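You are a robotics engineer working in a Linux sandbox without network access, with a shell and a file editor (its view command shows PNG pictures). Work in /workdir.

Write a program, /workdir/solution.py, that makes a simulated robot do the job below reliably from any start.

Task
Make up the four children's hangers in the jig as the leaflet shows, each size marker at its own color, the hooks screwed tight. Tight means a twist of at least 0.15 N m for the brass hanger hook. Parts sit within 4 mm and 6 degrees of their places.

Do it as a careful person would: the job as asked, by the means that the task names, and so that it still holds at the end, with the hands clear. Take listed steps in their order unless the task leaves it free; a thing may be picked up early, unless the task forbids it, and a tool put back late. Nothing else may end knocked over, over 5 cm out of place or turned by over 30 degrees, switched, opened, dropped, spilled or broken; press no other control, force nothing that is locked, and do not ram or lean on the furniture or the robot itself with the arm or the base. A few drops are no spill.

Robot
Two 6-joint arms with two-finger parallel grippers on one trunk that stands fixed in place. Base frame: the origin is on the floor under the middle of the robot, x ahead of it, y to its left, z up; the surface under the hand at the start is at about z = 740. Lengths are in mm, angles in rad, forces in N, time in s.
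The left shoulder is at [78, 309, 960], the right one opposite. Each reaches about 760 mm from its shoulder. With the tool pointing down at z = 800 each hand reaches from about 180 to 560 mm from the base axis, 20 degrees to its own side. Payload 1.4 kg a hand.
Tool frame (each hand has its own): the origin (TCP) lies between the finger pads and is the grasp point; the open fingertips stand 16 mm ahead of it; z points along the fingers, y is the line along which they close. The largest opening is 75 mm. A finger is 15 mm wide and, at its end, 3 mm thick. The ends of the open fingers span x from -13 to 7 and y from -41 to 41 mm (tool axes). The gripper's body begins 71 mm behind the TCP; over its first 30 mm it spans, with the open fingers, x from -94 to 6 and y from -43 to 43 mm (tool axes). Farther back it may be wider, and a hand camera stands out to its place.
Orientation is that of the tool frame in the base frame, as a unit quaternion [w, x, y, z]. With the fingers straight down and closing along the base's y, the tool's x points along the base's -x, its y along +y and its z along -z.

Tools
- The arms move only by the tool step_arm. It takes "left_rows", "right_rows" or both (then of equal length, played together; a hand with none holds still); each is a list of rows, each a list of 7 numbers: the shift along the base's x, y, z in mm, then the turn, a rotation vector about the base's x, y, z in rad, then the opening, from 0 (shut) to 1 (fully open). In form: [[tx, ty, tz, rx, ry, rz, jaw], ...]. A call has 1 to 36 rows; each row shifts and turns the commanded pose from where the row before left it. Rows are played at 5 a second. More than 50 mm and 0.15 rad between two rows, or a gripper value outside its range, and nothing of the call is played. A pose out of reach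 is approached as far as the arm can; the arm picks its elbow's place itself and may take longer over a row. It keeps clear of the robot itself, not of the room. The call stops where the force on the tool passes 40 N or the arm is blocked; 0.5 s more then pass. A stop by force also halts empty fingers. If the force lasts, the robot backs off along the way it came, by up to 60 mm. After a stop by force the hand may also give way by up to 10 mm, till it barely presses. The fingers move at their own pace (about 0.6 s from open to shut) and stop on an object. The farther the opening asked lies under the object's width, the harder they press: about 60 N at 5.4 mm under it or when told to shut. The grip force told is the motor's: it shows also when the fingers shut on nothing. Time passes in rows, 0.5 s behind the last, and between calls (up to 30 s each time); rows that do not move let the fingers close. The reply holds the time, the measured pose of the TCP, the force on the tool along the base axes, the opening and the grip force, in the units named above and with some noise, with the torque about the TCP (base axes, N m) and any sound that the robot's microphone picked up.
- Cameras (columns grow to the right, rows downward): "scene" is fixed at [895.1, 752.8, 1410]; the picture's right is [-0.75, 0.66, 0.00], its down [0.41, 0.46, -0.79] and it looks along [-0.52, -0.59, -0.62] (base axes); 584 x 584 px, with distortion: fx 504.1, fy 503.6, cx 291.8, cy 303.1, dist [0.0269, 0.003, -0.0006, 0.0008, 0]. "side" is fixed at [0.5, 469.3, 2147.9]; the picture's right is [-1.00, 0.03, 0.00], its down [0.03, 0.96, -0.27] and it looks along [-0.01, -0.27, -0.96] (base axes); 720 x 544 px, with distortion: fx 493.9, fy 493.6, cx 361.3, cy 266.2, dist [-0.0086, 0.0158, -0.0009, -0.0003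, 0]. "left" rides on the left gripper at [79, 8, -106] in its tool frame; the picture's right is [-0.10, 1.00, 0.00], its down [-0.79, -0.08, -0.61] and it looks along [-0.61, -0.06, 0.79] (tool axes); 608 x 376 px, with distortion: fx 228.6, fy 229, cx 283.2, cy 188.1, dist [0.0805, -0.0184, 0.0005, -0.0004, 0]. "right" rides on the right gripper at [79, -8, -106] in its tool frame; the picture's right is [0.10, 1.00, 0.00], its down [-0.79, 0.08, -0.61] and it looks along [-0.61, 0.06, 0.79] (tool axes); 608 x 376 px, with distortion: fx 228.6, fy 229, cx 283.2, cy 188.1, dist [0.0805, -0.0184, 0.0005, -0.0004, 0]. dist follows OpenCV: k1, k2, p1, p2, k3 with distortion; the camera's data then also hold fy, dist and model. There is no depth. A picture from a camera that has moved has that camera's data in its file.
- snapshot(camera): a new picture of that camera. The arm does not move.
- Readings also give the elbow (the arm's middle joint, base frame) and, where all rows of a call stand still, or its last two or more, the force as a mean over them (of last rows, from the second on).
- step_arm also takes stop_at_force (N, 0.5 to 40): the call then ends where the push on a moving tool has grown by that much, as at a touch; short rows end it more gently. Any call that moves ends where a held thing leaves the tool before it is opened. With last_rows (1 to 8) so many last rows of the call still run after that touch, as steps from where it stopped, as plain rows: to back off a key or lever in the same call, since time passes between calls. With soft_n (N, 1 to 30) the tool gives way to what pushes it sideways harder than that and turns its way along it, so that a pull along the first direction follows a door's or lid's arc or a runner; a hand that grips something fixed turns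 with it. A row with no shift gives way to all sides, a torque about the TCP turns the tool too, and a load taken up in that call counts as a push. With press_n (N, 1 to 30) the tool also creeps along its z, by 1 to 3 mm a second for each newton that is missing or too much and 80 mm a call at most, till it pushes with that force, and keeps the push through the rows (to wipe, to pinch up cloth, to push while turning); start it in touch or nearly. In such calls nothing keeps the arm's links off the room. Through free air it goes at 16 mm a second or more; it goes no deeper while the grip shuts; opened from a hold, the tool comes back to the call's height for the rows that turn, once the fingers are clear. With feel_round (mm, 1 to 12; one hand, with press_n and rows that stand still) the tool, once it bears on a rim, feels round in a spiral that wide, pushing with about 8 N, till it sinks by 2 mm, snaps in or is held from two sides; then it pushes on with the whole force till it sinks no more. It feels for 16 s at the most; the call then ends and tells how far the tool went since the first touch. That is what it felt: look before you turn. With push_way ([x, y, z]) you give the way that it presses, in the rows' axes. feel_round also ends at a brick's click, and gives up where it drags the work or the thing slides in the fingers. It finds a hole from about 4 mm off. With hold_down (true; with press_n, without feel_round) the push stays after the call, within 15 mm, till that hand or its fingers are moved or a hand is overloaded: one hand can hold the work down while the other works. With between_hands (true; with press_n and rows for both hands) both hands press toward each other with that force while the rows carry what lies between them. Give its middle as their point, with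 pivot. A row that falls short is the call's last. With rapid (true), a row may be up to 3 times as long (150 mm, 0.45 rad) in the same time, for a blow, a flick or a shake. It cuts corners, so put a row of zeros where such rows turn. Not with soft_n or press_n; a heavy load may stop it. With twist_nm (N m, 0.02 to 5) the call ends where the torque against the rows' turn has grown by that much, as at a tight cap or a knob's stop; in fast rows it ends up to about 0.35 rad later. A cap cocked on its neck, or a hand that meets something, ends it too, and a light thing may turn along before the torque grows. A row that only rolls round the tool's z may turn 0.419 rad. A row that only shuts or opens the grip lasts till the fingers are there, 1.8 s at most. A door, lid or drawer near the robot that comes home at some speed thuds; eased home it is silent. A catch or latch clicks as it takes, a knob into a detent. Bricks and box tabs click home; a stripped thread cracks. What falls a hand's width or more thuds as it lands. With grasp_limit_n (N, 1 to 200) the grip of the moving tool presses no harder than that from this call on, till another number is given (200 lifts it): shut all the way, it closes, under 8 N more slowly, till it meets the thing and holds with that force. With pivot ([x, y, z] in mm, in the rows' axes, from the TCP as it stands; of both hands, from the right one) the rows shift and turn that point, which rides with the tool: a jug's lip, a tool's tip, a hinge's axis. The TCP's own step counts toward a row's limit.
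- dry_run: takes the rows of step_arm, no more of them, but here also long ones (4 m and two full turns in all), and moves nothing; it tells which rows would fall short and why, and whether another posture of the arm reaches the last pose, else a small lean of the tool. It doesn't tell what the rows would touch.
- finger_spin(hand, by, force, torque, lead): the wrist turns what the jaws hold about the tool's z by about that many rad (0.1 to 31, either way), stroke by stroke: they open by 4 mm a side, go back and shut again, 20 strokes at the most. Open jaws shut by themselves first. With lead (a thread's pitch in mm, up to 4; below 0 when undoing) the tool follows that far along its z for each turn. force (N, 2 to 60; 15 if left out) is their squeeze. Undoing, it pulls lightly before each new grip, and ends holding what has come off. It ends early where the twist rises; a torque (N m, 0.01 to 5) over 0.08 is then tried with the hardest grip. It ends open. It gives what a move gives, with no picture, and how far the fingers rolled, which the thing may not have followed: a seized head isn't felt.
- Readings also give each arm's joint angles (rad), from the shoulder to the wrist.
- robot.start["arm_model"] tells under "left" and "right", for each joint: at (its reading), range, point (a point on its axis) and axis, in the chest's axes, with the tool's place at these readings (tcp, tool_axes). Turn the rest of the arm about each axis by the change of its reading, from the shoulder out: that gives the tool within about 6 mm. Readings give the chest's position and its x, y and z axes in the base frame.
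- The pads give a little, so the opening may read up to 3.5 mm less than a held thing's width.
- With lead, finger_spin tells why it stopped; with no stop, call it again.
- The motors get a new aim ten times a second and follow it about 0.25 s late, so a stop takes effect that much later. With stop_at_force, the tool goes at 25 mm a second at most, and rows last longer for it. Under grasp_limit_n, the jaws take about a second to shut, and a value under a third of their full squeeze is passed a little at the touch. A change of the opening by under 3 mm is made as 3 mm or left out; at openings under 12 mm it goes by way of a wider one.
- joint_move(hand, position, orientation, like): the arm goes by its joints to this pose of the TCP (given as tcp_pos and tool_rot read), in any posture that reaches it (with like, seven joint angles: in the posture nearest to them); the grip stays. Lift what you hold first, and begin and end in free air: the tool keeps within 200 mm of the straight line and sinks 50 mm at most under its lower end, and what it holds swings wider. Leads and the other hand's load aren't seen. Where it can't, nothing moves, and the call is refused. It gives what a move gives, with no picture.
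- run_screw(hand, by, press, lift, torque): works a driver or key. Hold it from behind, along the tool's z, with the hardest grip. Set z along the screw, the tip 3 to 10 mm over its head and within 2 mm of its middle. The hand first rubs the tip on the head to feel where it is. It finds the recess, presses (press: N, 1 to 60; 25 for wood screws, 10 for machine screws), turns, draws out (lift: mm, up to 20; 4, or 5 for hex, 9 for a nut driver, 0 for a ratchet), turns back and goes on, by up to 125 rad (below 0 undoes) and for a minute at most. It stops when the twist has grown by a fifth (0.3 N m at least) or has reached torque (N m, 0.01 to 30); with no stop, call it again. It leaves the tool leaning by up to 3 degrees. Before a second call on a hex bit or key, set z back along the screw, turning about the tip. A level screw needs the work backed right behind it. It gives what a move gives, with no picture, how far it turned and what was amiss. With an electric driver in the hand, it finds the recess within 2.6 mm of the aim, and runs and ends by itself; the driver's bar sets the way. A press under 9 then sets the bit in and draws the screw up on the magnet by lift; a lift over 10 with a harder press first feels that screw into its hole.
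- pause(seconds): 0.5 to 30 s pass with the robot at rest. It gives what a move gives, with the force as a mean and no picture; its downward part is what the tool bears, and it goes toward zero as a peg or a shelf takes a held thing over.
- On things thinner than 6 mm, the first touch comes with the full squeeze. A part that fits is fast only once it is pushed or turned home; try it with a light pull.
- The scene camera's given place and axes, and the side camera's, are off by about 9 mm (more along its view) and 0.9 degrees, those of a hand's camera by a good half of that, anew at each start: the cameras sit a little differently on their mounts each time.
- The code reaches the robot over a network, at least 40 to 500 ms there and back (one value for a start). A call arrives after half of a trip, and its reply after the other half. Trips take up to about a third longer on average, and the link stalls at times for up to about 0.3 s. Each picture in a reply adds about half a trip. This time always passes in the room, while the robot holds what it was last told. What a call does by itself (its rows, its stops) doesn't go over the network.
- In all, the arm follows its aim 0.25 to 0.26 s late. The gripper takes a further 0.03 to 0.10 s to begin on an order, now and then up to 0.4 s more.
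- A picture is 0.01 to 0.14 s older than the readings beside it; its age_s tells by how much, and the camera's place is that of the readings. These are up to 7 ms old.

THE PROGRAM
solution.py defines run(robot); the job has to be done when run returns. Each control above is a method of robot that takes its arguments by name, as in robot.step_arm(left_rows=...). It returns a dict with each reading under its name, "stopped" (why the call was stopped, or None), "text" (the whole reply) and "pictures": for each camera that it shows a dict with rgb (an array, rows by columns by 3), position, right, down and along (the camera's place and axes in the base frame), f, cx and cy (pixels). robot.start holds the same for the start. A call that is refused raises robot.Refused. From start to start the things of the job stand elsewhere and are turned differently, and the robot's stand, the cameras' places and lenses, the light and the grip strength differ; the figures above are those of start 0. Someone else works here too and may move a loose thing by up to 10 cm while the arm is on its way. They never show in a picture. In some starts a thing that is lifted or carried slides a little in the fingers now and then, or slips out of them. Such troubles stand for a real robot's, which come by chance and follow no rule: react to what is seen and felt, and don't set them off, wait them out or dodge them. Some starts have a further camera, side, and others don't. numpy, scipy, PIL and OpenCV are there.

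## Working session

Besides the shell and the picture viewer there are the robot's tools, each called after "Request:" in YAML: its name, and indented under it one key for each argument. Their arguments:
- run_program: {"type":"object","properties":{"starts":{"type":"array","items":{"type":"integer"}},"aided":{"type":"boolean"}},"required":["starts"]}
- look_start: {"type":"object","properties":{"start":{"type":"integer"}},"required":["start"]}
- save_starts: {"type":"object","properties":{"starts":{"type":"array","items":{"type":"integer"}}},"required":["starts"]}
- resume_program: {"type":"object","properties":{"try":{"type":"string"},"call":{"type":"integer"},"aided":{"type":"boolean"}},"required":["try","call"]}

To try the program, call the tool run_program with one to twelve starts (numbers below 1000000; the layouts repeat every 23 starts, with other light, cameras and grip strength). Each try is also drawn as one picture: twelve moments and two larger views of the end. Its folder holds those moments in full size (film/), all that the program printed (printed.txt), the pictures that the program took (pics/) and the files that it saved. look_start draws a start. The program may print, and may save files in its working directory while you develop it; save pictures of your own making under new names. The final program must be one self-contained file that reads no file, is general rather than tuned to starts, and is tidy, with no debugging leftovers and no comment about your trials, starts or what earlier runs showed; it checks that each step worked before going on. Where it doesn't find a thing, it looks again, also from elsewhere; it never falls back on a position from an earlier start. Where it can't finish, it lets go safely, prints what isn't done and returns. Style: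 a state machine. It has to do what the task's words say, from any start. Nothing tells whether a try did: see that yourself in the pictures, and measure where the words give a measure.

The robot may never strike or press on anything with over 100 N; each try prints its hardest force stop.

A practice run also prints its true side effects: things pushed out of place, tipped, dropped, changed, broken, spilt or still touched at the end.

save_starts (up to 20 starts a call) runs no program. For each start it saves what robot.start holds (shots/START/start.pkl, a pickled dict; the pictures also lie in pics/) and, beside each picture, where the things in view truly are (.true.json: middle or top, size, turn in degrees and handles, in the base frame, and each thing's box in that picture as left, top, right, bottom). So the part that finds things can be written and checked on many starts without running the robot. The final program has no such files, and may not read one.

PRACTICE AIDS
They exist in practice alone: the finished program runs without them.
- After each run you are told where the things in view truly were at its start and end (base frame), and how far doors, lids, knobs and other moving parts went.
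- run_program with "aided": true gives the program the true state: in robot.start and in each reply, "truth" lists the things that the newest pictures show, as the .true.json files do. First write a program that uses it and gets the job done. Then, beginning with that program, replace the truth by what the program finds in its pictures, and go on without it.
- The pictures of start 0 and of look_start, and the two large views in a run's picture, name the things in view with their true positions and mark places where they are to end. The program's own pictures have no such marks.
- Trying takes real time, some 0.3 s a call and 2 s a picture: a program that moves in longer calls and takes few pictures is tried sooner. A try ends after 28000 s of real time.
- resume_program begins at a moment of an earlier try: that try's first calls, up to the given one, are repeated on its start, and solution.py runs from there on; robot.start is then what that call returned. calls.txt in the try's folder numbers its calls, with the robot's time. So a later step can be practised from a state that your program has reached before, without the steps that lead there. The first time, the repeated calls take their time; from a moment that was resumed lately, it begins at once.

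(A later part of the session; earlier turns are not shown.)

```bash
cd /workdir && ls . src exp tmp runs && wc -l src/*.py exp/*.py *.py && cat build.sh && cat src/a_geom.py src/b_shape.py
```

```text
.:
__pycache__
build.sh
dev.py
exp
lib0.py
mock.py
pics
runs
shots
solution.py
src
start0
tmp

exp:
base.py
e1.py
e2.py
e3.py
e4.py
e5.py
kin.py
rec.py
trk.py

runs:
003_start18
004_start0
005_start10
005_start13
005_start2
006_start18
006_start6
006_start8
007_start18
007_start2
008_start0
008_start1
008_start11
008_start16
008_start3
008_start4
008_start7
008_start9
009_start0
009_start1
009_start16
009_start7

src:
a_geom.py
b_shape.py
c_models.py
d_pic.py
e_rig.py
f_arm.py
g_world.py

tmp:
P.pkl
a.png
all.py
b.png
cal.pkl
f0.py
f1.py
j1.py
j2.py
j3.py
j4.py
k.py
k2.py
layouts.txt
m0.png
m0.py
m1.png
m1.py
m2.png
m2.py
m3.png
models.py
ov.pkl
ov.py
poses.pkl
st.pkl
t1.py
t2.py
t3.py
t4.py
   188 src/a_geom.py
   176 src/b_shape.py
   103 src/c_models.py
   149 src/d_pic.py
   181 src/e_rig.py
   180 src/f_arm.py
    99 src/g_world.py
    47 exp/base.py
    26 exp/e1.py
    28 exp/e2.py
    40 exp/e3.py
    23 exp/e4.py
    16 exp/e5.py
    35 exp/kin.py
    13 exp/rec.py
    77 exp/trk.py
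    34 dev.py
    30 lib0.py
    26 mock.py
  1075 solution.py
  2546 total
#!/bin/bash
# usage: build.sh [extra files...]  -> solution.py
cd /workdir && cat src/*.py "$@" > solution.py && python3 -m py_compile solution.py
import copy
import itertools
import math

import cv2
import numpy as np
from scipy import ndimage
from scipy.interpolate import splev, splprep
from scipy.spatial import ConvexHull
from scipy.spatial.transform import Rotation

# ======================================================================================
# Geometry. Lengths in mm, angles in rad; a pose is a 4 x 4 matrix.
# ======================================================================================

DEG = math.pi / 180
EX, EY, EZ = np.eye(3)
TABLE = 740.0
HANDS = ("left", "right")
SIDE = {"left": 1.0, "right": -1.0}


def norm(v):
    return float(np.linalg.norm(v))


def unit(v):
    v = np.asarray(v, float)
    return v / np.maximum(np.linalg.norm(v, axis=-1, keepdims=True), 1e-12)


def wrap(angle, period=2 * math.pi):
    return (angle + period / 2) % period - period / 2


def turn(vector):
    """Rotation matrix of a rotation vector."""
    x, y, z = vector
    angle = math.sqrt(x * x + y * y + z * z)
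    cross = np.array([[0.0, -z, y], [z, 0.0, -x], [-y, x, 0.0]])
    if angle < 1e-9:
        return np.eye(3) + cross
    return np.eye(3) + math.sin(angle) / angle * cross + (1 - math.cos(angle)) / angle ** 2 * cross @ cross


def turn_vector(matrix):
    return Rotation.from_matrix(matrix).as_rotvec()


def turn_between(a, b):
    """The smallest rotation that takes direction a to direction b."""
    a, b = unit(a), unit(b)
    axis = np.cross(a, b)
    if norm(axis) < 1e-9:
        axis = np.cross(a, EX if abs(a[0]) < 0.9 else EY)
    return turn(unit(axis) * math.acos(np.clip(a @ b, -1, 1)))


def pose(position=(0, 0, 0), rotation=None):
    result = np.eye(4)
    result[:3, 3] = position
    if rotation is not None:
        result[:3, :3] = rotation
    return result


def flat_pose(x, y, z, yaw):
    return pose((x, y, z), turn(EZ * yaw))


def inverse(frame):
    return pose(-frame[:3, :3].T @ frame[:3, 3], frame[:3, :3].T)


def apply(frame, points):
    return np.asarray(points, float) @ frame[:3, :3].T + frame[:3, 3]


def nudge(frame, step):
    """The frame shifted (step[:3]) and turned (step[3:]) in its own axes."""
    return frame @ pose(step[:3], turn(step[3:]))


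def difference(a, b):
    """The step for which nudge(a, step) is b."""
    relative = inverse(a) @ b
    return np.r_[relative[:3, 3], turn_vector(relative[:3, :3])]


def shifted(frame, shift):
    return pose(frame[:3, 3] + shift, frame[:3, :3])


def turned_about(frame, point, rotation):
    return pose(point + rotation @ (frame[:3, 3] - point), rotation @ frame[:3, :3])


def blend(a, b, share):
    """The pose this share of the straight way from a to b."""
    return pose(a[:3, 3] + share * (b[:3, 3] - a[:3, 3]), turn(share * turn_vector(b[:3, :3] @ a[:3, :3].T)) @ a[:3, :3])


def apart(a, b):
    """The distance and the angle between two poses."""
    return norm(a[:3, 3] - b[:3, 3]), norm(turn_vector(b[:3, :3] @ a[:3, :3].T))


def heading(direction):
    return math.atan2(direction[1], direction[0])


def level(angle):
    return np.array([math.cos(angle), math.sin(angle), 0.0])


def tilt_of(frame):
    return math.acos(np.clip(frame[2, 2], -1, 1))


def tool_axes(yaw, pitch=0.0, roll=0.0):
    """Fingers down and the camera looking along yaw; pitch swings the fingers that way too."""
    return turn(EZ * yaw) @ turn(-EY * pitch) @ turn(EX * roll) @ np.diag([-1.0, 1.0, -1.0])


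# ======================================================================================
# Arm kinematics
# ======================================================================================

JOINT_LOW = np.array([-2.583, -1.535, 0.42, -1.535, 0.035, -2.059])
JOINT_HIGH = np.array([3.019, 2.059, 3.054, 1.535, 3.106, 2.059])
JOINT_HOME = np.array([0, 0, math.pi / 2, 0, math.pi / 2, 0])
JOINT_POINTS = np.array([[0, 0, 0], [20, 0, 0], [20, 0, 264], [265, 0, 324], [339, 0, 324], [339, 0, 324.0]])
TOOL_AT_HOME = pose((505.3, 0, 280), np.array([[0, 0, 1], [0, 1, 0], [-1, 0, 0.0]]))
UPPER_ARM, FOREARM, FOREARM_BEND = 264.0, math.hypot(245, 60), math.atan2(60, 245)
WRIST_LINK, WRIST_IN_TOOL = 74.0, np.array([-44, 0, -166.3])


def arm_base(hand):
    return np.array([60, 300 * SIDE[hand], 960.0])


def forward(hand, joints):
    """The tool's pose, and a point on and the direction of each joint's axis."""
    side = SIDE[hand]
    frame, points, axes = pose(arm_base(hand)), [], []
    for point, axis, angle in zip(JOINT_POINTS, (-side * EZ, EY, EY, EY, side * EZ, -side * EX), joints - JOINT_HOME):
        points.append(apply(frame, point))
        axes.append(frame[:3, :3] @ axis)
        rotation = turn(axis * angle)
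        frame = frame @ pose(point - rotation @ point, rotation)
    return frame @ TOOL_AT_HOME, np.array(points), np.array(axes)


def backward(hand, tool):
    """Joint angles for a pose of the tool (elbow up), or None where it is too far."""
    side = SIDE[hand]
    wx, wy, wz = apply(tool, WRIST_IN_TOOL) - arm_base(hand)
    swing = math.atan2(wy, wx)
    out, across = level(swing), level(swing + math.pi / 2)
    fingers = tool[:3, 2]
    pitch = math.atan2(-fingers[2], fingers @ out)
    far = math.hypot(wx, wy) - JOINT_POINTS[1, 0] - WRIST_LINK * math.cos(pitch)
    high = wz + WRIST_LINK * math.sin(pitch)
    span = math.hypot(far, high)
    if not 60 < span < UPPER_ARM + FOREARM - 0.5:
        return None
    shoulder = math.atan2(far, high) - math.acos((UPPER_ARM ** 2 + span ** 2 - FOREARM ** 2) / (2 * UPPER_ARM * span))
    elbow = math.pi / 2 + FOREARM_BEND - math.acos((UPPER_ARM ** 2 + FOREARM ** 2 - span ** 2) / (2 * UPPER_ARM * FOREARM))
    up = out * math.sin(pitch) + EZ * math.cos(pitch)
    sideways = math.asin(max(-1.0, min(1.0, fingers @ across)))
    beside = across * math.cos(sideways) - (out * math.cos(pitch) - EZ * math.sin(pitch)) * math.sin(sideways)
    roll = math.atan2(tool[:3, 1] @ up, tool[:3, 1] @ beside)
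    return JOINT_HOME + [-side * swing, shoulder, elbow, pitch - shoulder - elbow, side * sideways, -side * roll]


def joint_room(joints):
    """How far the joint nearest to its end is from it; below zero where there is no posture."""
    return -1.0 if joints is None else float(min((joints - JOINT_LOW).min(), (JOINT_HIGH - joints).min()))


def gravity_torques(hand, joints):
    """Rough torques of the arm's own weight about its joints, N m."""
    tool, points, axes = forward(hand, joints)
    weights = np.array([0, 12, 10, 4, 4, 6.0])
    centres = np.array([points[0], points[1:3].mean(0), points[2:4].mean(0), points[3:5].mean(0), points[4],
                        apply(tool, (-35, 0, -90))])
    levers = np.array([weights[i:] @ (centres[i:] - points[i]) for i in range(6)])
    return (levers[:, 0] * axes[:, 1] - levers[:, 1] * axes[:, 0]) / 1000


# ======================================================================================
# Shapes: unions of convex pieces, each with a tint that sets it off from what is behind it
# ======================================================================================

TINTS = {"any": (0, 0, 0), "dark": (-1, -1, -1), "light": (1, 1, 1), "mat": (-1, 0.6, 0), "wood": (1, 0, -1),
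         "cedar": (1, -1, 0), "brass": (0.5, 0.5, -1), "pink": (0.7, -1, 0.3), "yellow": (0.5, 0.5, -1),
         "green": (-0.6, 1, -0.4), "blue": (-1, 0, 1), "wall": (0, 0, 0)}


class Marks:
    """Points on edges: where they are, which way the edge runs, which way is outward, the inner side's tint."""

    def __init__(self, table):
        self.table = table
        self.at, self.along, self.out, self.tint = (table[:, i:i + 3] for i in (0, 3, 6, 9))

    def __len__(self):
        return len(self.table)

    def __getitem__(self, which):
        return Marks(self.table[which])

    @staticmethod
    def of(at, along, out, tint):
        return Marks(np.hstack(np.broadcast_arrays(at, along, out, unit(TINTS[tint or "any"]))))

    @staticmethod
    def join(many):
        return Marks(np.vstack([np.zeros((0, 12))] + [marks.table for marks in many]))

    @staticmethod
    def line(a, b, out, tint, spacing=4.0):
        a, b = np.array(a, float), np.array(b, float)
        count = max(1, round(norm(b - a) / spacing))
        return Marks.of(a + np.outer((np.arange(count) + 0.5) / count, b - a), unit(b - a), np.array(out, float), tint)

    @staticmethod
    def rectangle(x0, x1, y0, y1, z, tint, spacing=4.0, inset=0.0):
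        return Marks.join([Marks.line((x0 + inset, y0, z), (x1 - inset, y0, z), -EY, tint, spacing),
                           Marks.line((x0 + inset, y1, z), (x1 - inset, y1, z), EY, tint, spacing),
                           Marks.line((x0, y0 + inset, z), (x0, y1 - inset, z), -EX, tint, spacing),
                           Marks.line((x1, y0 + inset, z), (x1, y1 - inset, z), EX, tint, spacing)])

    @staticmethod
    def circle(radius, z, tint, count, outward=1.0):
        rim = np.array([level(angle) for angle in np.arange(count) * 2 * math.pi / count])
        return Marks.of(rim * radius + EZ * z, np.cross(EZ, rim), rim * outward, tint)

    def moved(self, frame):
        rotation = frame[:3, :3].T
        return Marks(np.hstack([apply(frame, self.at), self.along @ rotation, self.out @ rotation, self.tint]))


class Piece:
    """A convex solid. One without a tint only stands in the way."""

    def __init__(self, corners, tint, spacing=4.0):
        hull = ConvexHull(np.asarray(corners, float))
        self.corners, self.tint = hull.points[hull.vertices], tint
        self.planes = np.unique(hull.equations.round(6), axis=0)
        self.centre = (self.corners.min(0) + self.corners.max(0)) / 2
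        self.radius = np.linalg.norm(self.corners - self.centre, axis=1).max()
        marks, sides = [], []
        for face, (corner_ids, neighbours) in enumerate(zip(hull.simplices, hull.neighbors)):
            for k, other in enumerate(neighbours):
                pair = hull.equations[[face, other]]
                if other > face and pair[0, :3] @ pair[1, :3] < 0.9999:
                    a, b = hull.points[np.delete(corner_ids, k)]
                    marks.append(Marks.line(a, b, unit(pair[:, :3].sum(0)), tint, spacing))
                    sides += [pair] * len(marks[-1])
        self.marks, self.sides = Marks.join(marks), np.array(sides)

    def outline(self, eye):
        facing = self.sides @ np.r_[eye, 1.0] > 0
        return self.marks[facing[:, 0] != facing[:, 1]]

    def entry(self, eye, rays):
        """How far along each ray the solid begins; infinite for rays that pass it."""
        result = np.full(len(rays), np.inf)
        offset = self.centre - eye
        near = offset @ offset - (rays @ offset) ** 2 < self.radius ** 2
        if near.any():
            slope = rays[near] @ self.planes[:, :3].T
            reach = -(self.planes @ np.r_[eye, 1.0] + 0.1) / np.where(np.abs(slope) < 1e-9, 1e-9, slope)
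            first = np.where(slope < 0, reach, -np.inf).max(1)
            last = np.where(slope >= 0, reach, np.inf).min(1)
            result[near] = np.where((first < last) & (last > 0), first, np.inf)
        return result

    def distance(self, points):
        """At most the points' distance from the solid; below zero inside it."""
        return (points @ self.planes[:, :3].T + self.planes[:, 3]).max(1)


class Wire:
    """A round wire along a path; it can stand in for a Piece."""

    def __init__(self, path, thickness, tint):
        self.corners, self.half, self.tint = np.asarray(path, float), thickness / 2, tint
        self.marks = Marks.of(self.corners, unit(np.gradient(self.corners, axis=0)), EY, tint)

    def outline(self, eye):
        marks = self.marks[1:-1]
        aside = unit(np.cross(marks.along, marks.at - eye))
        return Marks.join([Marks.of(marks.at + aside * self.half * k, marks.along, aside * k, self.tint) for k in (-1, 1)])

    def entry(self, eye, rays):
        offsets = self.corners - eye
        reach = rays @ offsets.T
        return np.where((offsets ** 2).sum(1) - reach ** 2 < (self.half - 0.1) ** 2, reach, np.inf).min(1)

    def distance(self, points):
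        return np.linalg.norm(points[:, None] - self.corners[::2], axis=2).min(1) - self.half


def box(x0, x1, y0, y1, z0, z1, tint, spacing=4.0):
    return Piece(list(itertools.product((x0, x1), (y0, y1), (z0, z1))), tint, spacing)


def lathe(profile, tint, spacing=2.0, sides=24):
    """A solid of revolution about z from (radius, height) pairs."""
    return Piece([level(k * 2 * math.pi / sides) * radius + EZ * z for radius, z in profile for k in range(sides)], tint, spacing)


def slab(outline, thickness, tint):
    """An outline in the x-z plane, given a thickness along y."""
    return Piece([(x, y, z) for x, z in outline for y in (-thickness / 2, thickness / 2)], tint)


class Shape:
    def __init__(self, pieces, drawn=()):
        self.pieces, self.drawn = list(pieces), Marks.join(drawn)
        points = np.vstack([part for piece in self.pieces for part in (piece.corners, piece.marks.at)])
        self.low, self.high = points.min(0), points.max(0)
        grain = np.clip(norm(self.high - self.low) / 25, 2.0, 9.0)
        self.points = points[np.unique(np.round(points / grain), axis=0, return_index=True)[1]]

    def entry(self, eye, rays, tint=None):
        return np.min([np.full(len(rays), np.inf)] + [piece.entry(eye, rays) for piece in self.pieces if tint in (None, piece.tint)], 0)

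    def distance(self, points, enough):
        """How near the nearest of these points comes; anything over `enough` is told as that."""
        points = points[((points > self.low - enough) & (points < self.high + enough)).all(1)]
        return min([enough] + [piece.distance(points).min() for piece in self.pieces]) if len(points) else enough

    def hides(self, eye, points, slack=0.8):
        return self.entry(eye, unit(points - eye)) < np.linalg.norm(points - eye, axis=1) - slack

    def edges(self, eye):
        """The outline and the drawn edges as they show from this point, all in the shape's frame."""
        found = [self.drawn]
        for tint in dict.fromkeys(piece.tint for piece in self.pieces if piece.tint):
            marks = Marks.join([piece.outline(eye) for piece in self.pieces if piece.tint == tint])
            aside = unit(np.cross(marks.along, marks.at - eye))
            marks.out[:] = aside * np.sign((aside * marks.out).sum(1))[:, None]
            found.append(marks[np.isinf(self.entry(eye, unit(marks.at + 0.6 * marks.out - eye), tint))])
        marks = Marks.join(found)
        return marks[~self.hides(eye, marks.at)]


def gap(these, those, enough=15.0):
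    """The least distance between two lists of (shape, pose), up to `enough`."""
    for a, at in these:
        middle, radius = apply(at, (a.low + a.high) / 2), norm(a.high - a.low) / 2
        for b, bt in those:
            if norm(apply(bt, (b.low + b.high) / 2) - middle) < radius + norm(b.high - b.low) / 2 + enough:
                relative = inverse(bt) @ at
                enough = b.distance(apply(relative, a.points), enough)
                enough = a.distance(apply(inverse(relative), b.points), enough)
    return enough


def lowest(solids):
    return min((shape.points @ frame[2, :3]).min() + frame[2, 3] for shape, frame in solids)
```

```bash
cd /workdir && cat src/c_models.py src/d_pic.py
```

```text
# ======================================================================================
# The gripper and the things of the job
# ======================================================================================

def camera_mount(position, axes):
    u, _, vt = np.linalg.svd(np.array(axes))
    return pose(position, u @ vt)


MOUNT = {"left": camera_mount((79.54, 8.17, -107.31), [[-.09751, -.78698, -.60922], [.99523, -.0772, -.05957], [-.00015, -.61213, .79076]]),
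         "right": camera_mount((80.28, -8.55, -107.18), [[.09732, -.78711, -.60909], [.99525, .07708, .05941], [.00019, -.61198, .79087]])}
WIDEST = 75.0
FINGERTIP = 16.0

COLOURS = ("pink", "yellow", "green", "blue")
SLOTS = (-99.0, -33.0, 33.0, 99.0)
RACK_SLOTS = (-60.0, -20.0, 20.0, 60.0)
PEGS = [(x, y) for x in (0.0, 70.0) for y in SLOTS]
PLATE = 8.0
JIG_TOP, WALLS = 62.0, 24.0
BODY_TOP, STUD_TOP, BODY_WIDTH = 62.0, 94.0, 11.0
RING_RADIUS, RING_HEIGHT = 18.0, 9.0
MARKER_RADIUS, MARKER_HEIGHT = 10.5, 16.0
NUT_RADIUS, NUT_HEIGHT, WIRE, LOOP_RADIUS, LOOP_CENTRE = 7.0, 16.0, 3.9, 19.9, 57.6


def finger_shape(side):
    """Cross-sections are (z, front x, back x, inner y, outer y)."""
    sections = [(16, 3.75, -4.5, 0.2, 2.2), (12, 7.5, -8.7, 0.2, 2.65), (7.2, 4.9, -11.4, -0.3, 4.4),
                (-28, 7.9, -44.5, 1.6, 11.8), (-50.6, 4.7, -65.3, 3.5, 25.4)]
    rings = [[(x, y * side, z) for x in (front, back) for y in (inner, outer)] for z, front, back, inner, outer in sections]
    return Shape([Piece(a + b, "dark", 1.0 if a is rings[0] else 2.0) for a, b in zip(rings, rings[1:])])


def jig_shape():
    pieces = [box(-139.7, 139.7, -69.4, 69.4, 0, 15, "dark", 5)]
    drawn = [Marks.rectangle(-135.2, 135.2, -67.15, -46.7, 15, "light", 5)]
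    for x in SLOTS:
        for side in (-1, 1):
            a, b = sorted((x + side * 7.8, x + side * 11.9))
            pieces.append(box(a, b, -42, 42, 15, 61, "wall", 6))
            drawn.append(Marks.rectangle(a, b, -42, 42, 61, "any", 6))
            drawn.append(Marks.line((x + side * 27.1, -62, 15), (x + side * 27.1, -52, 15), EX * side, "dark", 2.5))
    return Shape(pieces, drawn)


def rack_shape():
    return Shape([box(-141.7, 141.7, -85, 85, 0, 6.3, "mat", 5)] + [box(-30, 30, y - 11, y + 11, 6.3, 45, None) for y in RACK_SLOTS])


def mat_shape():
    peg = lathe([(2.15, 6.5), (2.15, 16)], "wood", sides=8).corners
    return Shape([box(-105.1, 105.1, -135.2, 135.2, 0, 6.5, "mat", 5)] + [Piece(peg + (x, y, 0), "wood", 2) for x, y in PEGS])


def body_shape():
    half = [(0, 34.6), (0, 60.6), (22, 60.6), (128.8, 14), (128.8, 3.5), (119.8, 0)]
    halves = [slab([(side * x, z) for x, z in half], 10.3, "wood") for side in (-1, 1)]
    return Shape(halves + [lathe([(3, 60.6), (3, STUD_TOP)], None, sides=12)])


def disc_shape(radius, height, tint):
    holes = [Marks.circle(3.55, side * height / 2, tint, 12, -1) for side in (-1, 1)]
    return Shape([lathe([(radius, -height / 2), (radius, height / 2)], tint, 3, 32)], holes)


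def loop_point(angle):
    return np.array([LOOP_RADIUS * math.cos(angle), 0, LOOP_CENTRE + LOOP_RADIUS * math.sin(angle)])


def hook_shape():
    """The nut's foot is at the origin, the loop stands in the x-z plane and is open toward +x."""
    knots = [(0, 0, NUT_HEIGHT), (0, 0, 20.6), (0, 0, 25.2), (-1.35, 0, 31.7)] + [loop_point(a) for a in np.linspace(215, -34, 12) * DEG]
    path = np.array(splev(np.linspace(0, 1, 64), splprep(np.array(knots).T, s=0)[0])).T
    return Shape([lathe([(NUT_RADIUS, 0), (NUT_RADIUS, NUT_HEIGHT)], "brass", 2, 16), Wire(path, WIRE, "brass")])


def solid_finger(side):
    sections = [(16, 4, -5, 3), (11, 7.5, -10, 3.2), (0, 7.5, -19, 6.2), (-28, 8, -45, 12), (-52, 8, -66, 26), (-71, 8, -66, 26)]
    rings = [[(x, y * side, z) for x in (front, back) for y in (0, outer)] for z, front, back, outer in sections]
    return Shape([Piece(a + b, None) for a, b in zip(rings, rings[1:])])


def solid_hand(hand):
    """The gripper's body, the wrist, and the camera on its bracket."""
    camera = apply(MOUNT[hand], box(-23, 23, -23, 23, -24, 3, None).corners)
    wrist = lathe([(40, -240), (40, -101)], None, 12, 10).corners + (-44, 0, 0)
    return Shape([box(-94, 8, -45, 45, -101, -62, None), Piece(wrist, None), Piece(camera, None), box(-10, 80, -20, 20, -145, -115, None)])


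def hand_solids(hand, tool, opening):
    return [(SOLID_FINGERS[side], tool @ pose(EY * side * opening / 2)) for side in (-1, 1)] + [(SOLID_HANDS[hand], tool)]


SOLID_FINGERS = {side: solid_finger(side) for side in (-1, 1)}
SOLID_HANDS = {hand: solid_hand(hand) for hand in HANDS}
FINGERS = {side: finger_shape(side) for side in (-1, 1)}
PALM = Shape([box(-94, 10, -62, 62, -101, -50, "dark")])
SHAPES = {"jig": jig_shape(), "rack": rack_shape(), "mat": mat_shape(), "body": body_shape(), "hook": hook_shape(),
          "ring": disc_shape(RING_RADIUS, RING_HEIGHT + 0.2, "cedar"),
          **{colour: disc_shape(MARKER_RADIUS - 0.1, MARKER_HEIGHT + 0.2, colour) for colour in COLOURS}}


# ======================================================================================
# Pictures and edge fitting
# ======================================================================================

class Picture:
    """A camera's picture with its lens. `camera` is the pose (right, down, along) believed to be true."""

    def __init__(self, data):
        self.rgb = np.asarray(data["rgb"])
        self.height, self.width = self.rgb.shape[:2]
        self.focal = np.array([data["f"], data.get("fy", data["f"])], float)
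        self.middle = np.array([data["cx"], data["cy"]], float)
        self.lens = np.array(data.get("dist", np.zeros(5)), float)
        u, _, vt = np.linalg.svd(np.array([data["right"], data["down"], data["along"]], float).T)
        self.told = pose(data["position"], u @ vt)
        self.camera = self.told.copy()
        self.smooth = cv2.GaussianBlur(self.rgb.astype(np.float32), (0, 0), 0.6)
        self.blind = np.zeros((self.height, self.width), bool)

    @property
    def eye(self):
        return self.camera[:3, 3]

    def pixels(self, local):
        """Pixels of points given in the camera's frame."""
        depth = np.maximum(local[..., 2], 1e-3)
        x, y = np.clip(local[..., 0] / depth, -4, 4), np.clip(local[..., 1] / depth, -4, 4)
        k1, k2, p1, p2, k3 = self.lens
        r2 = np.minimum(x * x + y * y, 2.6)
        gain = 1 + r2 * (k1 + r2 * (k2 + r2 * k3))
        bent = [x * gain + 2 * p1 * x * y + p2 * (r2 + 2 * x * x), y * gain + p1 * (r2 + 2 * y * y) + 2 * p2 * x * y]
        return np.stack(bent, -1) * self.focal + self.middle

    def project(self, points):
        return self.pixels(apply(inverse(self.camera), points))

    def rays(self, pixels):
        pixels = np.asarray(pixels, float).reshape(-1, 2)
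        local = np.c_[(pixels - self.middle) / self.focal, np.ones(len(pixels))]
        for _ in range(8):
            local[:, :2] += (pixels - self.pixels(local)) / self.focal * 0.9
        return unit(local @ self.camera[:3, :3].T)

    def on_level(self, pixels, z):
        rays = self.rays(pixels)
        return self.eye + rays * ((z - self.eye[2]) / np.minimum(rays[:, 2], -1e-3))[:, None]

    def shows(self, pixels, border=3):
        inside = ((pixels > border) & (pixels < np.array([self.width, self.height]) - 1 - border)).all(-1)
        index = np.clip(np.round(pixels).astype(int), 0, [self.width - 1, self.height - 1])
        return inside & ~self.blind[index[..., 1], index[..., 0]]

    @staticmethod
    def sample(image, pixels, mode=cv2.INTER_LINEAR):
        grid = np.atleast_3d(pixels.T).T.astype(np.float32)
        values = cv2.remap(image, grid[..., 0], grid[..., 1], mode, borderMode=cv2.BORDER_REPLICATE)
        return values.reshape(pixels.shape[:-1] + image.shape[2:])

    def cover(self, shape, relative, grow=0):
        """The pixels that a shape takes up; relative is its pose in the camera's frame."""
        mask = np.zeros((self.height, self.width), np.uint8)
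        for piece in shape.pieces:
            local = apply(relative, np.vstack([piece.corners, piece.marks.at[::2]]))
            if local[:, 2].min() > 5:
                cv2.fillConvexPoly(mask, cv2.convexHull(np.round(self.pixels(local) * 8).astype(np.int32)), 1, shift=3)
        if grow:
            mask = cv2.dilate(mask, cv2.getStructuringElement(cv2.MORPH_ELLIPSE, (2 * grow + 1,) * 2))
        return mask > 0

    def normals(self, marks):
        """Pixels of marks given in the camera's frame, and the outward normals of their edges there."""
        pixels = self.pixels(marks.at)
        along = unit(self.pixels(marks.at + 0.3 * marks.along) - pixels)
        normals = np.c_[-along[:, 1], along[:, 0]]
        outward = ((self.pixels(marks.at + 0.3 * marks.out) - pixels) * normals).sum(1)
        return pixels, normals * np.where(outward < 0, -1, 1)[:, None]

    def find_edges(self, marks, span):
        """Seek each mark's edge within span pixels. Gives the edge's pixels, its normals and a weight from 0 to 1."""
        pixels, normals = self.normals(marks)
        steps = np.arange(-span - 1, span + 1.01, 0.5)
        grid = pixels[:, None] + normals[:, None] * steps[None, :, None]
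        along = np.c_[-normals[:, 1], normals[:, 0]][:, None]
        colours = sum(self.sample(self.smooth, grid + k * along, cv2.INTER_CUBIC) for k in (-0.8, 0, 0.8)) / 3
        drop = colours[:, :-2] - colours[:, 2:]
        strength = np.linalg.norm(drop, axis=2)
        agrees = np.where(marks.tint.any(1)[:, None], (drop * marks.tint[:, None]).sum(2) / (strength + 1e-6), 1.0)
        inner = strength[:, 1:-1]
        peaks = (inner >= strength[:, :-2]) & (inner > strength[:, 2:])
        fitting = np.clip(agrees[:, 1:-1] / 0.15 + 0.3, 0, 1)
        merit = peaks * fitting * np.sqrt(inner) * np.exp(-0.5 * (steps[2:-2] / (0.7 * span)) ** 2)
        rows, best = np.arange(len(marks)), merit.argmax(1)
        a, b, c = (strength[rows, best + k] for k in range(3))
        offset = np.clip(steps[best + 2] + 0.25 * (a - c) / np.minimum(a - 2 * b + c, -1e-6), -span, span)
        weight = (merit.max(1) > 0) * fitting[rows, best] * np.clip((b - 3) / 14, 0, 1)
        return pixels + normals * offset[:, None], normals, weight

    def visible(self, shape, frame, screens=()):
        """The shape's edge marks in the room that this picture can show; screens are (shape, pose) pairs in the way."""
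        marks = shape.edges(apply(inverse(frame), self.eye)).moved(frame)
        local = apply(inverse(self.camera), marks.at)
        marks = marks[(local[:, 2] > 20) & self.shows(self.pixels(local))]
        for other, place in screens:
            back = inverse(place)
            if len(marks):
                marks = marks[~other.hides(apply(back, self.eye), apply(back, marks.at), 2.0)]
        return marks

    def match(self, marks, span):
        """Marks in the room against the picture's edges: errors in pixels, their slopes per mm, and weights."""
        local = marks.moved(inverse(self.camera))
        found, normals, weights = self.find_edges(local, span)
        pixels = self.pixels(local.at)
        slopes = [((self.pixels(local.at + 0.01 * axis) - pixels) * normals).sum(1) / 0.01 for axis in self.camera[:3, :3]]
        errors = ((pixels - found) * normals).sum(1)
        return errors, np.stack(slopes, 1), weights / (1 + (errors / (0.3 * span + 0.1)) ** 2) ** 2

    def contrast(self, marks, twists, width):
        """For each trial twist of the marks: how well colours this many pixels to either side fit their tints."""
        local = marks.moved(inverse(self.camera))
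        _, normals = self.normals(local)
        moved = marks.at + twists[:, None, :3] + np.cross(twists[:, None, 3:], marks.at)
        pixels = self.project(moved)
        image = cv2.GaussianBlur(np.log(self.smooth + 12), (0, 0), 0.45 * width)
        drop = self.sample(image, pixels - normals * width) - self.sample(image, pixels + normals * width)
        grey = np.abs(marks.tint.sum(1)) > 1.5
        merit = np.clip((drop * marks.tint).sum(2) / np.where(grey, 0.9, 0.15), -0.5, 1)
        return (merit * self.shows(pixels)).mean(1)


def twist_about(point, axis):
    """A twist is (shift of the origin, turn); this one turns about an axis through a point."""
    return np.concatenate([np.cross(point, axis), axis], -1)


def twists_at(point, axes=np.eye(3)):
    """Columns: shifts along the axes, then turns about them through the point."""
    return np.vstack([np.c_[axes.T, np.zeros((3, 3))], twist_about(point, axes.T)]).T


def twist_slopes(marks, slopes):
    return np.c_[slopes, np.cross(marks.at, slopes)]


def agreement(errors, weights):
    """The share of the marks that lie on an edge of the picture."""
    return float(np.mean((np.abs(errors) < 0.8) * np.minimum(1, weights * 2.5))) if len(errors) else 0.0
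```

```bash
cd /workdir && cat src/e_rig.py src/g_world.py
```

```text
# ======================================================================================
# Calibration: the arms' errors and the fixtures' places, from the hand cameras' pictures
# ======================================================================================

class View(Picture):
    """A hand camera's picture together with the state of its arm."""

    def __init__(self, data, hand, opening):
        super().__init__(data)
        self.hand, self.opening = hand, opening
        self.joints = backward(hand, self.told @ inverse(MOUNT[hand]))
        self.tool = self.told @ inverse(MOUNT[hand])
        self.give = np.zeros(6)
        self.lesson = None
        self.seen = {}

    def fingers(self):
        return [(FINGERS[k], self.tool @ pose(EY * k * self.opening / 2)) for k in (-1, 1)]

    def mask_gripper(self, grow, fingers=True):
        back = inverse(self.camera)
        self.blind = self.cover(PALM, back @ self.tool, grow)
        for shape, place in self.fingers() if fingers else []:
            self.blind |= self.cover(shape, back @ place, grow)


class Rig:
    """A Gaussian belief about each arm (joint offsets, sag, play, camera mount) and the fixtures (x, y, yaw)."""

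    USUAL = np.r_[[0.0] * 6, np.array([0.06, 0.33, 0.65, 0.3, 0.1]) * DEG, [0.0] * 6]
    ARM = np.r_[np.array([1.2, 1.2, 1.6, 1.8, 1.6, 3.0, 0.04, 0.2, 0.25, 0.5, 0.12]) * DEG, [3.8] * 3, [0.3 * DEG] * 3]
    GIVE = np.array([0.07, 0.07, 0.07, 0.09, 0.09, 0.15]) * DEG
    PLACE = np.array([20.0, 20.0, 5 * DEG])
    PIXEL = 1.0

    def __init__(self):
        size = len(self.ARM)
        self.index = {hand: np.arange(size) + k * size for k, hand in enumerate(HANDS)}
        self.values = np.tile(self.USUAL, 2)
        self.sureness = np.diag(np.tile(self.ARM, 2) ** -2.0)
        self.evidence = self.sureness @ self.values
        self.fixtures = {}
        self.give = {hand: np.zeros(6) for hand in HANDS}

    def place(self, name, guess, spread=PLACE):
        """Begin a new belief about where a fixture stands."""
        count = len(self.values)
        self.fixtures[name] = np.arange(3) + count
        self.values = np.r_[self.values, guess]
        self.evidence = np.r_[self.evidence, np.array(guess) / spread ** 2]
        self.sureness = np.pad(self.sureness, (0, 3))
        self.sureness[count:, count:] = np.diag(spread ** -2.0)

    def pose_of(self, name, values=None):
        x, y, yaw = (self.values if values is None else values)[self.fixtures[name]]
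        return flat_pose(x, y, TABLE, yaw)

    @staticmethod
    def bends(hand, joints):
        """How much each of an arm's eleven error terms bends each joint."""
        torques = gravity_torques(hand, joints)
        return np.c_[np.eye(6), np.diag(torques)[:, 1:5], np.eye(6)[5] * np.clip(torques[5] / 0.05, -1, 1)]

    def joint_errors(self, hand, joints):
        return self.bends(hand, joints) @ self.values[self.index[hand][:11]] + self.give[hand]

    def true_tool(self, hand, read):
        joints = backward(hand, read)
        return read if joints is None else forward(hand, joints + self.joint_errors(hand, joints))[0]

    def read_joints(self, hand, tool):
        """The joint readings at which the tool truly has this pose; None if there are none."""
        joints = backward(hand, tool)
        if joints is None:
            return None
        return joints - self.joint_errors(hand, joints - self.joint_errors(hand, joints))

    def mount(self, hand, values=None):
        return nudge(MOUNT[hand], (self.values if values is None else values)[self.index[hand][11:]])

    def set_view(self, view, values):
        """Put the view where these values say; gives the twists of its tool and of its camera alone, per value."""
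        own, bends = self.index[view.hand], self.bends(view.hand, view.joints)
        view.tool, points, axes = forward(view.hand, view.joints + bends @ values[own[:11]] + view.give)
        view.camera = view.tool @ self.mount(view.hand, values)
        arm, mount = np.zeros((2, 6, len(values) + 6))
        arm[:, -6:] = twist_about(points, axes).T
        arm[:, own[:11]] = arm[:, -6:] @ bends
        mount[:, own[11:]] = twists_at(view.eye, view.camera[:3, :3])
        return arm, mount

    def targets(self, view, values, names, screens):
        """For each name: its marks in this view, and their twist against the camera per value."""
        arm, mount = self.set_view(view, values)
        result = {}
        for name in names:
            if name == "fingers":
                pair = view.fingers()
                result[name] = Marks.join([view.visible(*pair[k], [pair[1 - k]]) for k in (0, 1)]), -mount
            else:
                frame, own = self.pose_of(name, values), np.zeros_like(arm)
                own[:, self.fixtures[name]] = twists_at(frame[:3, 3])[:, [0, 1, 5]]
                others = [(SHAPES[n], self.pose_of(n, values)) for n in self.fixtures if n != name]
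                result[name] = view.visible(SHAPES[name], frame, others + screens(self, values)), own - arm - mount
        return {name: pair for name, pair in result.items() if len(pair[0]) >= 25}

    def forget(self, view):
        if view.lesson is not None:
            count = len(view.lesson[1])
            self.sureness[:count, :count] -= view.lesson[0]
            self.evidence[:count] -= view.lesson[1]
            view.lesson = None
            self.values = np.linalg.solve(self.sureness, self.evidence)

    def search(self, view, names, screens, state, spread):
        """Where the belief is vague, move the state to the best of many trial alignments."""
        random = np.random.default_rng(0)
        for name in names:
            view.give = state[-6:]
            target = self.targets(view, state[:-6], [name], screens).get(name)
            if target is None:
                continue
            marks, twists = target
            marks = marks[marks.tint.any(1)]
            marks = marks[::max(1, len(marks) // 90)]
            cover = twists @ spread @ twists.T
            trials = random.multivariate_normal(np.zeros(6), cover, 1500, method="eigh")
            moves = view.project(marks.at + trials[:40, None, :3] + np.cross(trials[:40, None, 3:], marks.at)) - view.project(marks.at)
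            doubt = math.sqrt(np.mean(moves ** 2))
            if doubt < 1.2:
                continue
            width, best, scale = float(np.clip(0.5 * doubt, 2, 10)), np.zeros((1, 6)), 1.4
            for _ in range(5):
                tried = np.vstack([best, best[random.integers(len(best), size=len(trials))] + trials * scale])
                merit = view.contrast(marks, tried, width)
                best = tried[np.argsort(-merit)[:10]]
                trials = random.permutation(trials)[:700]
                width, scale = max(1.5, 0.62 * width), 0.5 * scale
            if merit.max() > 0.3:
                gain = spread @ twists.T @ np.linalg.inv(cover + 1e-9 * np.diag(np.diag(cover)))
                state = state + gain @ best[0]
                spread = spread - 0.98 * gain @ twists @ spread
        return state

    def learn(self, view, names, screens=lambda rig, values: [], fresh=True):
        """Align the view with these fixtures and keep what it shows. view.seen tells how well each agreed."""
        state = np.r_[self.values, view.give]
        self.forget(view)
        prior = np.pad(self.sureness, (0, 6))
        prior[-6:, -6:] = np.diag(self.GIVE ** -2.0)
        mean = np.r_[self.values, np.zeros(6)]
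        self.set_view(view, state[:-6])
        view.mask_gripper(4, "fingers" not in names)
        if fresh:
            state = self.search(view, names, screens, mean, np.linalg.inv(prior))
        view.seen = {}
        for span in (4, 3, 2.5, 2, 2) if fresh else (2.5, 2, 2):
            view.give = state[-6:]
            sureness, pull, before = np.zeros_like(prior), np.zeros_like(mean), view.seen
            view.seen = {}
            for name, (marks, twists) in self.targets(view, state[:-6], names, screens).items():
                errors, slopes, weights = view.match(marks, span)
                view.seen[name] = agreement(errors, weights)
                if span > 2 or not before or view.seen[name] > 0.3:
                    slopes = twist_slopes(marks, slopes)
                    weighted = slopes.T * weights / self.PIXEL ** 2
                    sureness += twists.T @ (weighted @ slopes) @ twists
                    pull -= twists.T @ (weighted @ errors)
            evidence = sureness @ state + pull
            state = np.linalg.solve(prior + sureness, prior @ mean + evidence)
        view.give = state[-6:]
        share = sureness[:-6, -6:] @ np.linalg.inv((prior + sureness)[-6:, -6:])
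        view.lesson = sureness[:-6, :-6] - share @ sureness[-6:, :-6], evidence[:-6] - share @ evidence[-6:]
        self.sureness += view.lesson[0]
        self.evidence += view.lesson[1]
        self.values = state[:-6]
        self.give[view.hand] = view.give
        self.set_view(view, self.values)
        view.mask_gripper(3)


# ======================================================================================
# What is known of the work place
# ======================================================================================

class Part:
    def __init__(self, kind, frame):
        self.kind, self.shape, self.pose = kind, SHAPES[kind], frame

    @property
    def at(self):
        return self.pose[:3, 3]


class World:
    def __init__(self):
        self.rig = Rig()
        self.arms = {}
        self.parts = []
        self.unknown = [(Shape([box(150, 900, -700, 900, 0, 125, None, 60)]), pose(EZ * TABLE))]

    def fixture(self, name):
        return self.rig.pose_of(name)

    def lying(self):
        held = [arm.held for arm in self.arms.values()]
        return [part for part in self.parts if part not in held]

    def obstacles(self, arm, but=()):
        solids = [(SHAPES[name], self.fixture(name)) for name in self.rig.fixtures if name not in but]
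        solids += [(part.shape, part.pose) for part in self.lying() if part not in but]
        return self.unknown + solids + [solid for other in self.arms.values() if other is not arm and other not in but for solid in other.solids()]

    def screens(self, rig, values):
        """The hanger bodies, which hide much of the fixtures; until they are found, they are taken to be in the rack."""
        bodies = [part.pose for part in self.parts if part.kind == "body"]
        if not bodies and "rack" in rig.fixtures:
            bodies = [rig.pose_of("rack", values) @ pose((0, y, PLATE)) for y in RACK_SLOTS]
        return [(SHAPES["body"], frame) for frame in bodies]


def ground_map(view, z, xs, ys):
    """The picture's log colours laid out on a level at height z, and where it shows that level."""
    points = np.stack(np.broadcast_arrays(xs[:, None], ys[None, :], float(z)), -1)
    local = apply(inverse(view.camera), points)
    pixels = view.pixels(local)
    return view.sample(np.log(view.smooth + 8), pixels), view.shows(pixels) & (local[..., 2] > 20)


def scan_plate(view, name, count):
    """Likely places (merit, x, y, yaw) of a fixture's plate in a picture."""
    step, shape = 4.0, SHAPES[name]
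    xs, ys = np.arange(80, 880, step), np.arange(-560, 860, step)
    colours, shown = ground_map(view, TABLE + PLATE, xs, ys)
    green = cv2.blur(colours @ np.float32([-0.5, 1, -0.5]), (3, 3))
    dark = -cv2.blur(colours.mean(2), (3, 3))
    layers = np.stack([green / 0.12, dark / 0.6] if name != "jig" else [dark / 0.6, (dark - 5 * green) / 0.6])
    rim = Marks.rectangle(shape.low[0], shape.high[0], shape.low[1], shape.high[1], 0, "any", 24)
    edge, found = 48, []
    size = len(xs) - 2 * edge, len(ys) - 2 * edge
    for yaw in np.arange(0, 180, 5) * DEG:
        merit = np.zeros(size, np.float32)
        for at, out in zip(rim.at, rim.out):
            probes = [np.round((turn(EZ * yaw) @ (at + out * k))[:2] / step).astype(int) + edge for k in (-10, 10)]
            inner, outer = (np.s_[..., i:i + size[0], j:j + size[1]] for i, j in probes)
            merit += np.clip((layers[inner] - layers[outer]).min(0), -0.3, 1) * (shown[inner] & shown[outer])
        i, j = np.unravel_index(merit.argmax(), size)
        found.append((merit[i, j] / len(rim), xs[i + edge], ys[j + edge], wrap(yaw, math.pi)))
    best = []
    for place in sorted(found, reverse=True):
        if all(math.dist(place[1:3], other[1:3]) > 40 or abs(wrap(place[3] - other[3], math.pi)) > 15 * DEG for other in best):
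            best.append(place)
    return best[:count]


def find_fixture(world, name, views, within):
    """Try the likeliest places of a fixture on these views and keep the one that agrees best."""
    places = [(place, view) for view in views for place in scan_plate(view, name, 3) if within[0] < place[2] < within[1]]
    best, tried = (0.0, None, None), []
    for (_, x, y, yaw), source in sorted(places, key=lambda pair: -pair[0][0]):
        if len(tried) >= 4 or best[0] > 0.6 or any(math.dist((x, y), t[:2]) < 25 and abs(wrap(yaw - t[2], math.pi)) < 8 * DEG for t in tried):
            continue
        tried.append((x, y, yaw))
        for flip in (0, math.pi) if name == "jig" else (0,):
            trial, copies = copy.deepcopy(world.rig), [copy.copy(view) for view in sorted(views, key=lambda v: v is not source)]
            trial.place(name, (x, y, yaw + flip))
            for view in copies:
                trial.learn(view, list(trial.fixtures), world.screens)
            seen = [view.seen[name] for view in copies if name in view.seen]
            merit = sum(seen) / (len(seen) + 0.3)
            if merit > best[0]:
                best = merit, trial.values[trial.fixtures[name]], source
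    if best[0] < 0.35:
        return False
    world.rig.place(name, best[1], np.array([12, 12, 3 * DEG]))
    for view in sorted(views, key=lambda v: v is not best[2]):
        world.rig.learn(view, list(world.rig.fixtures), world.screens)
    return True
```

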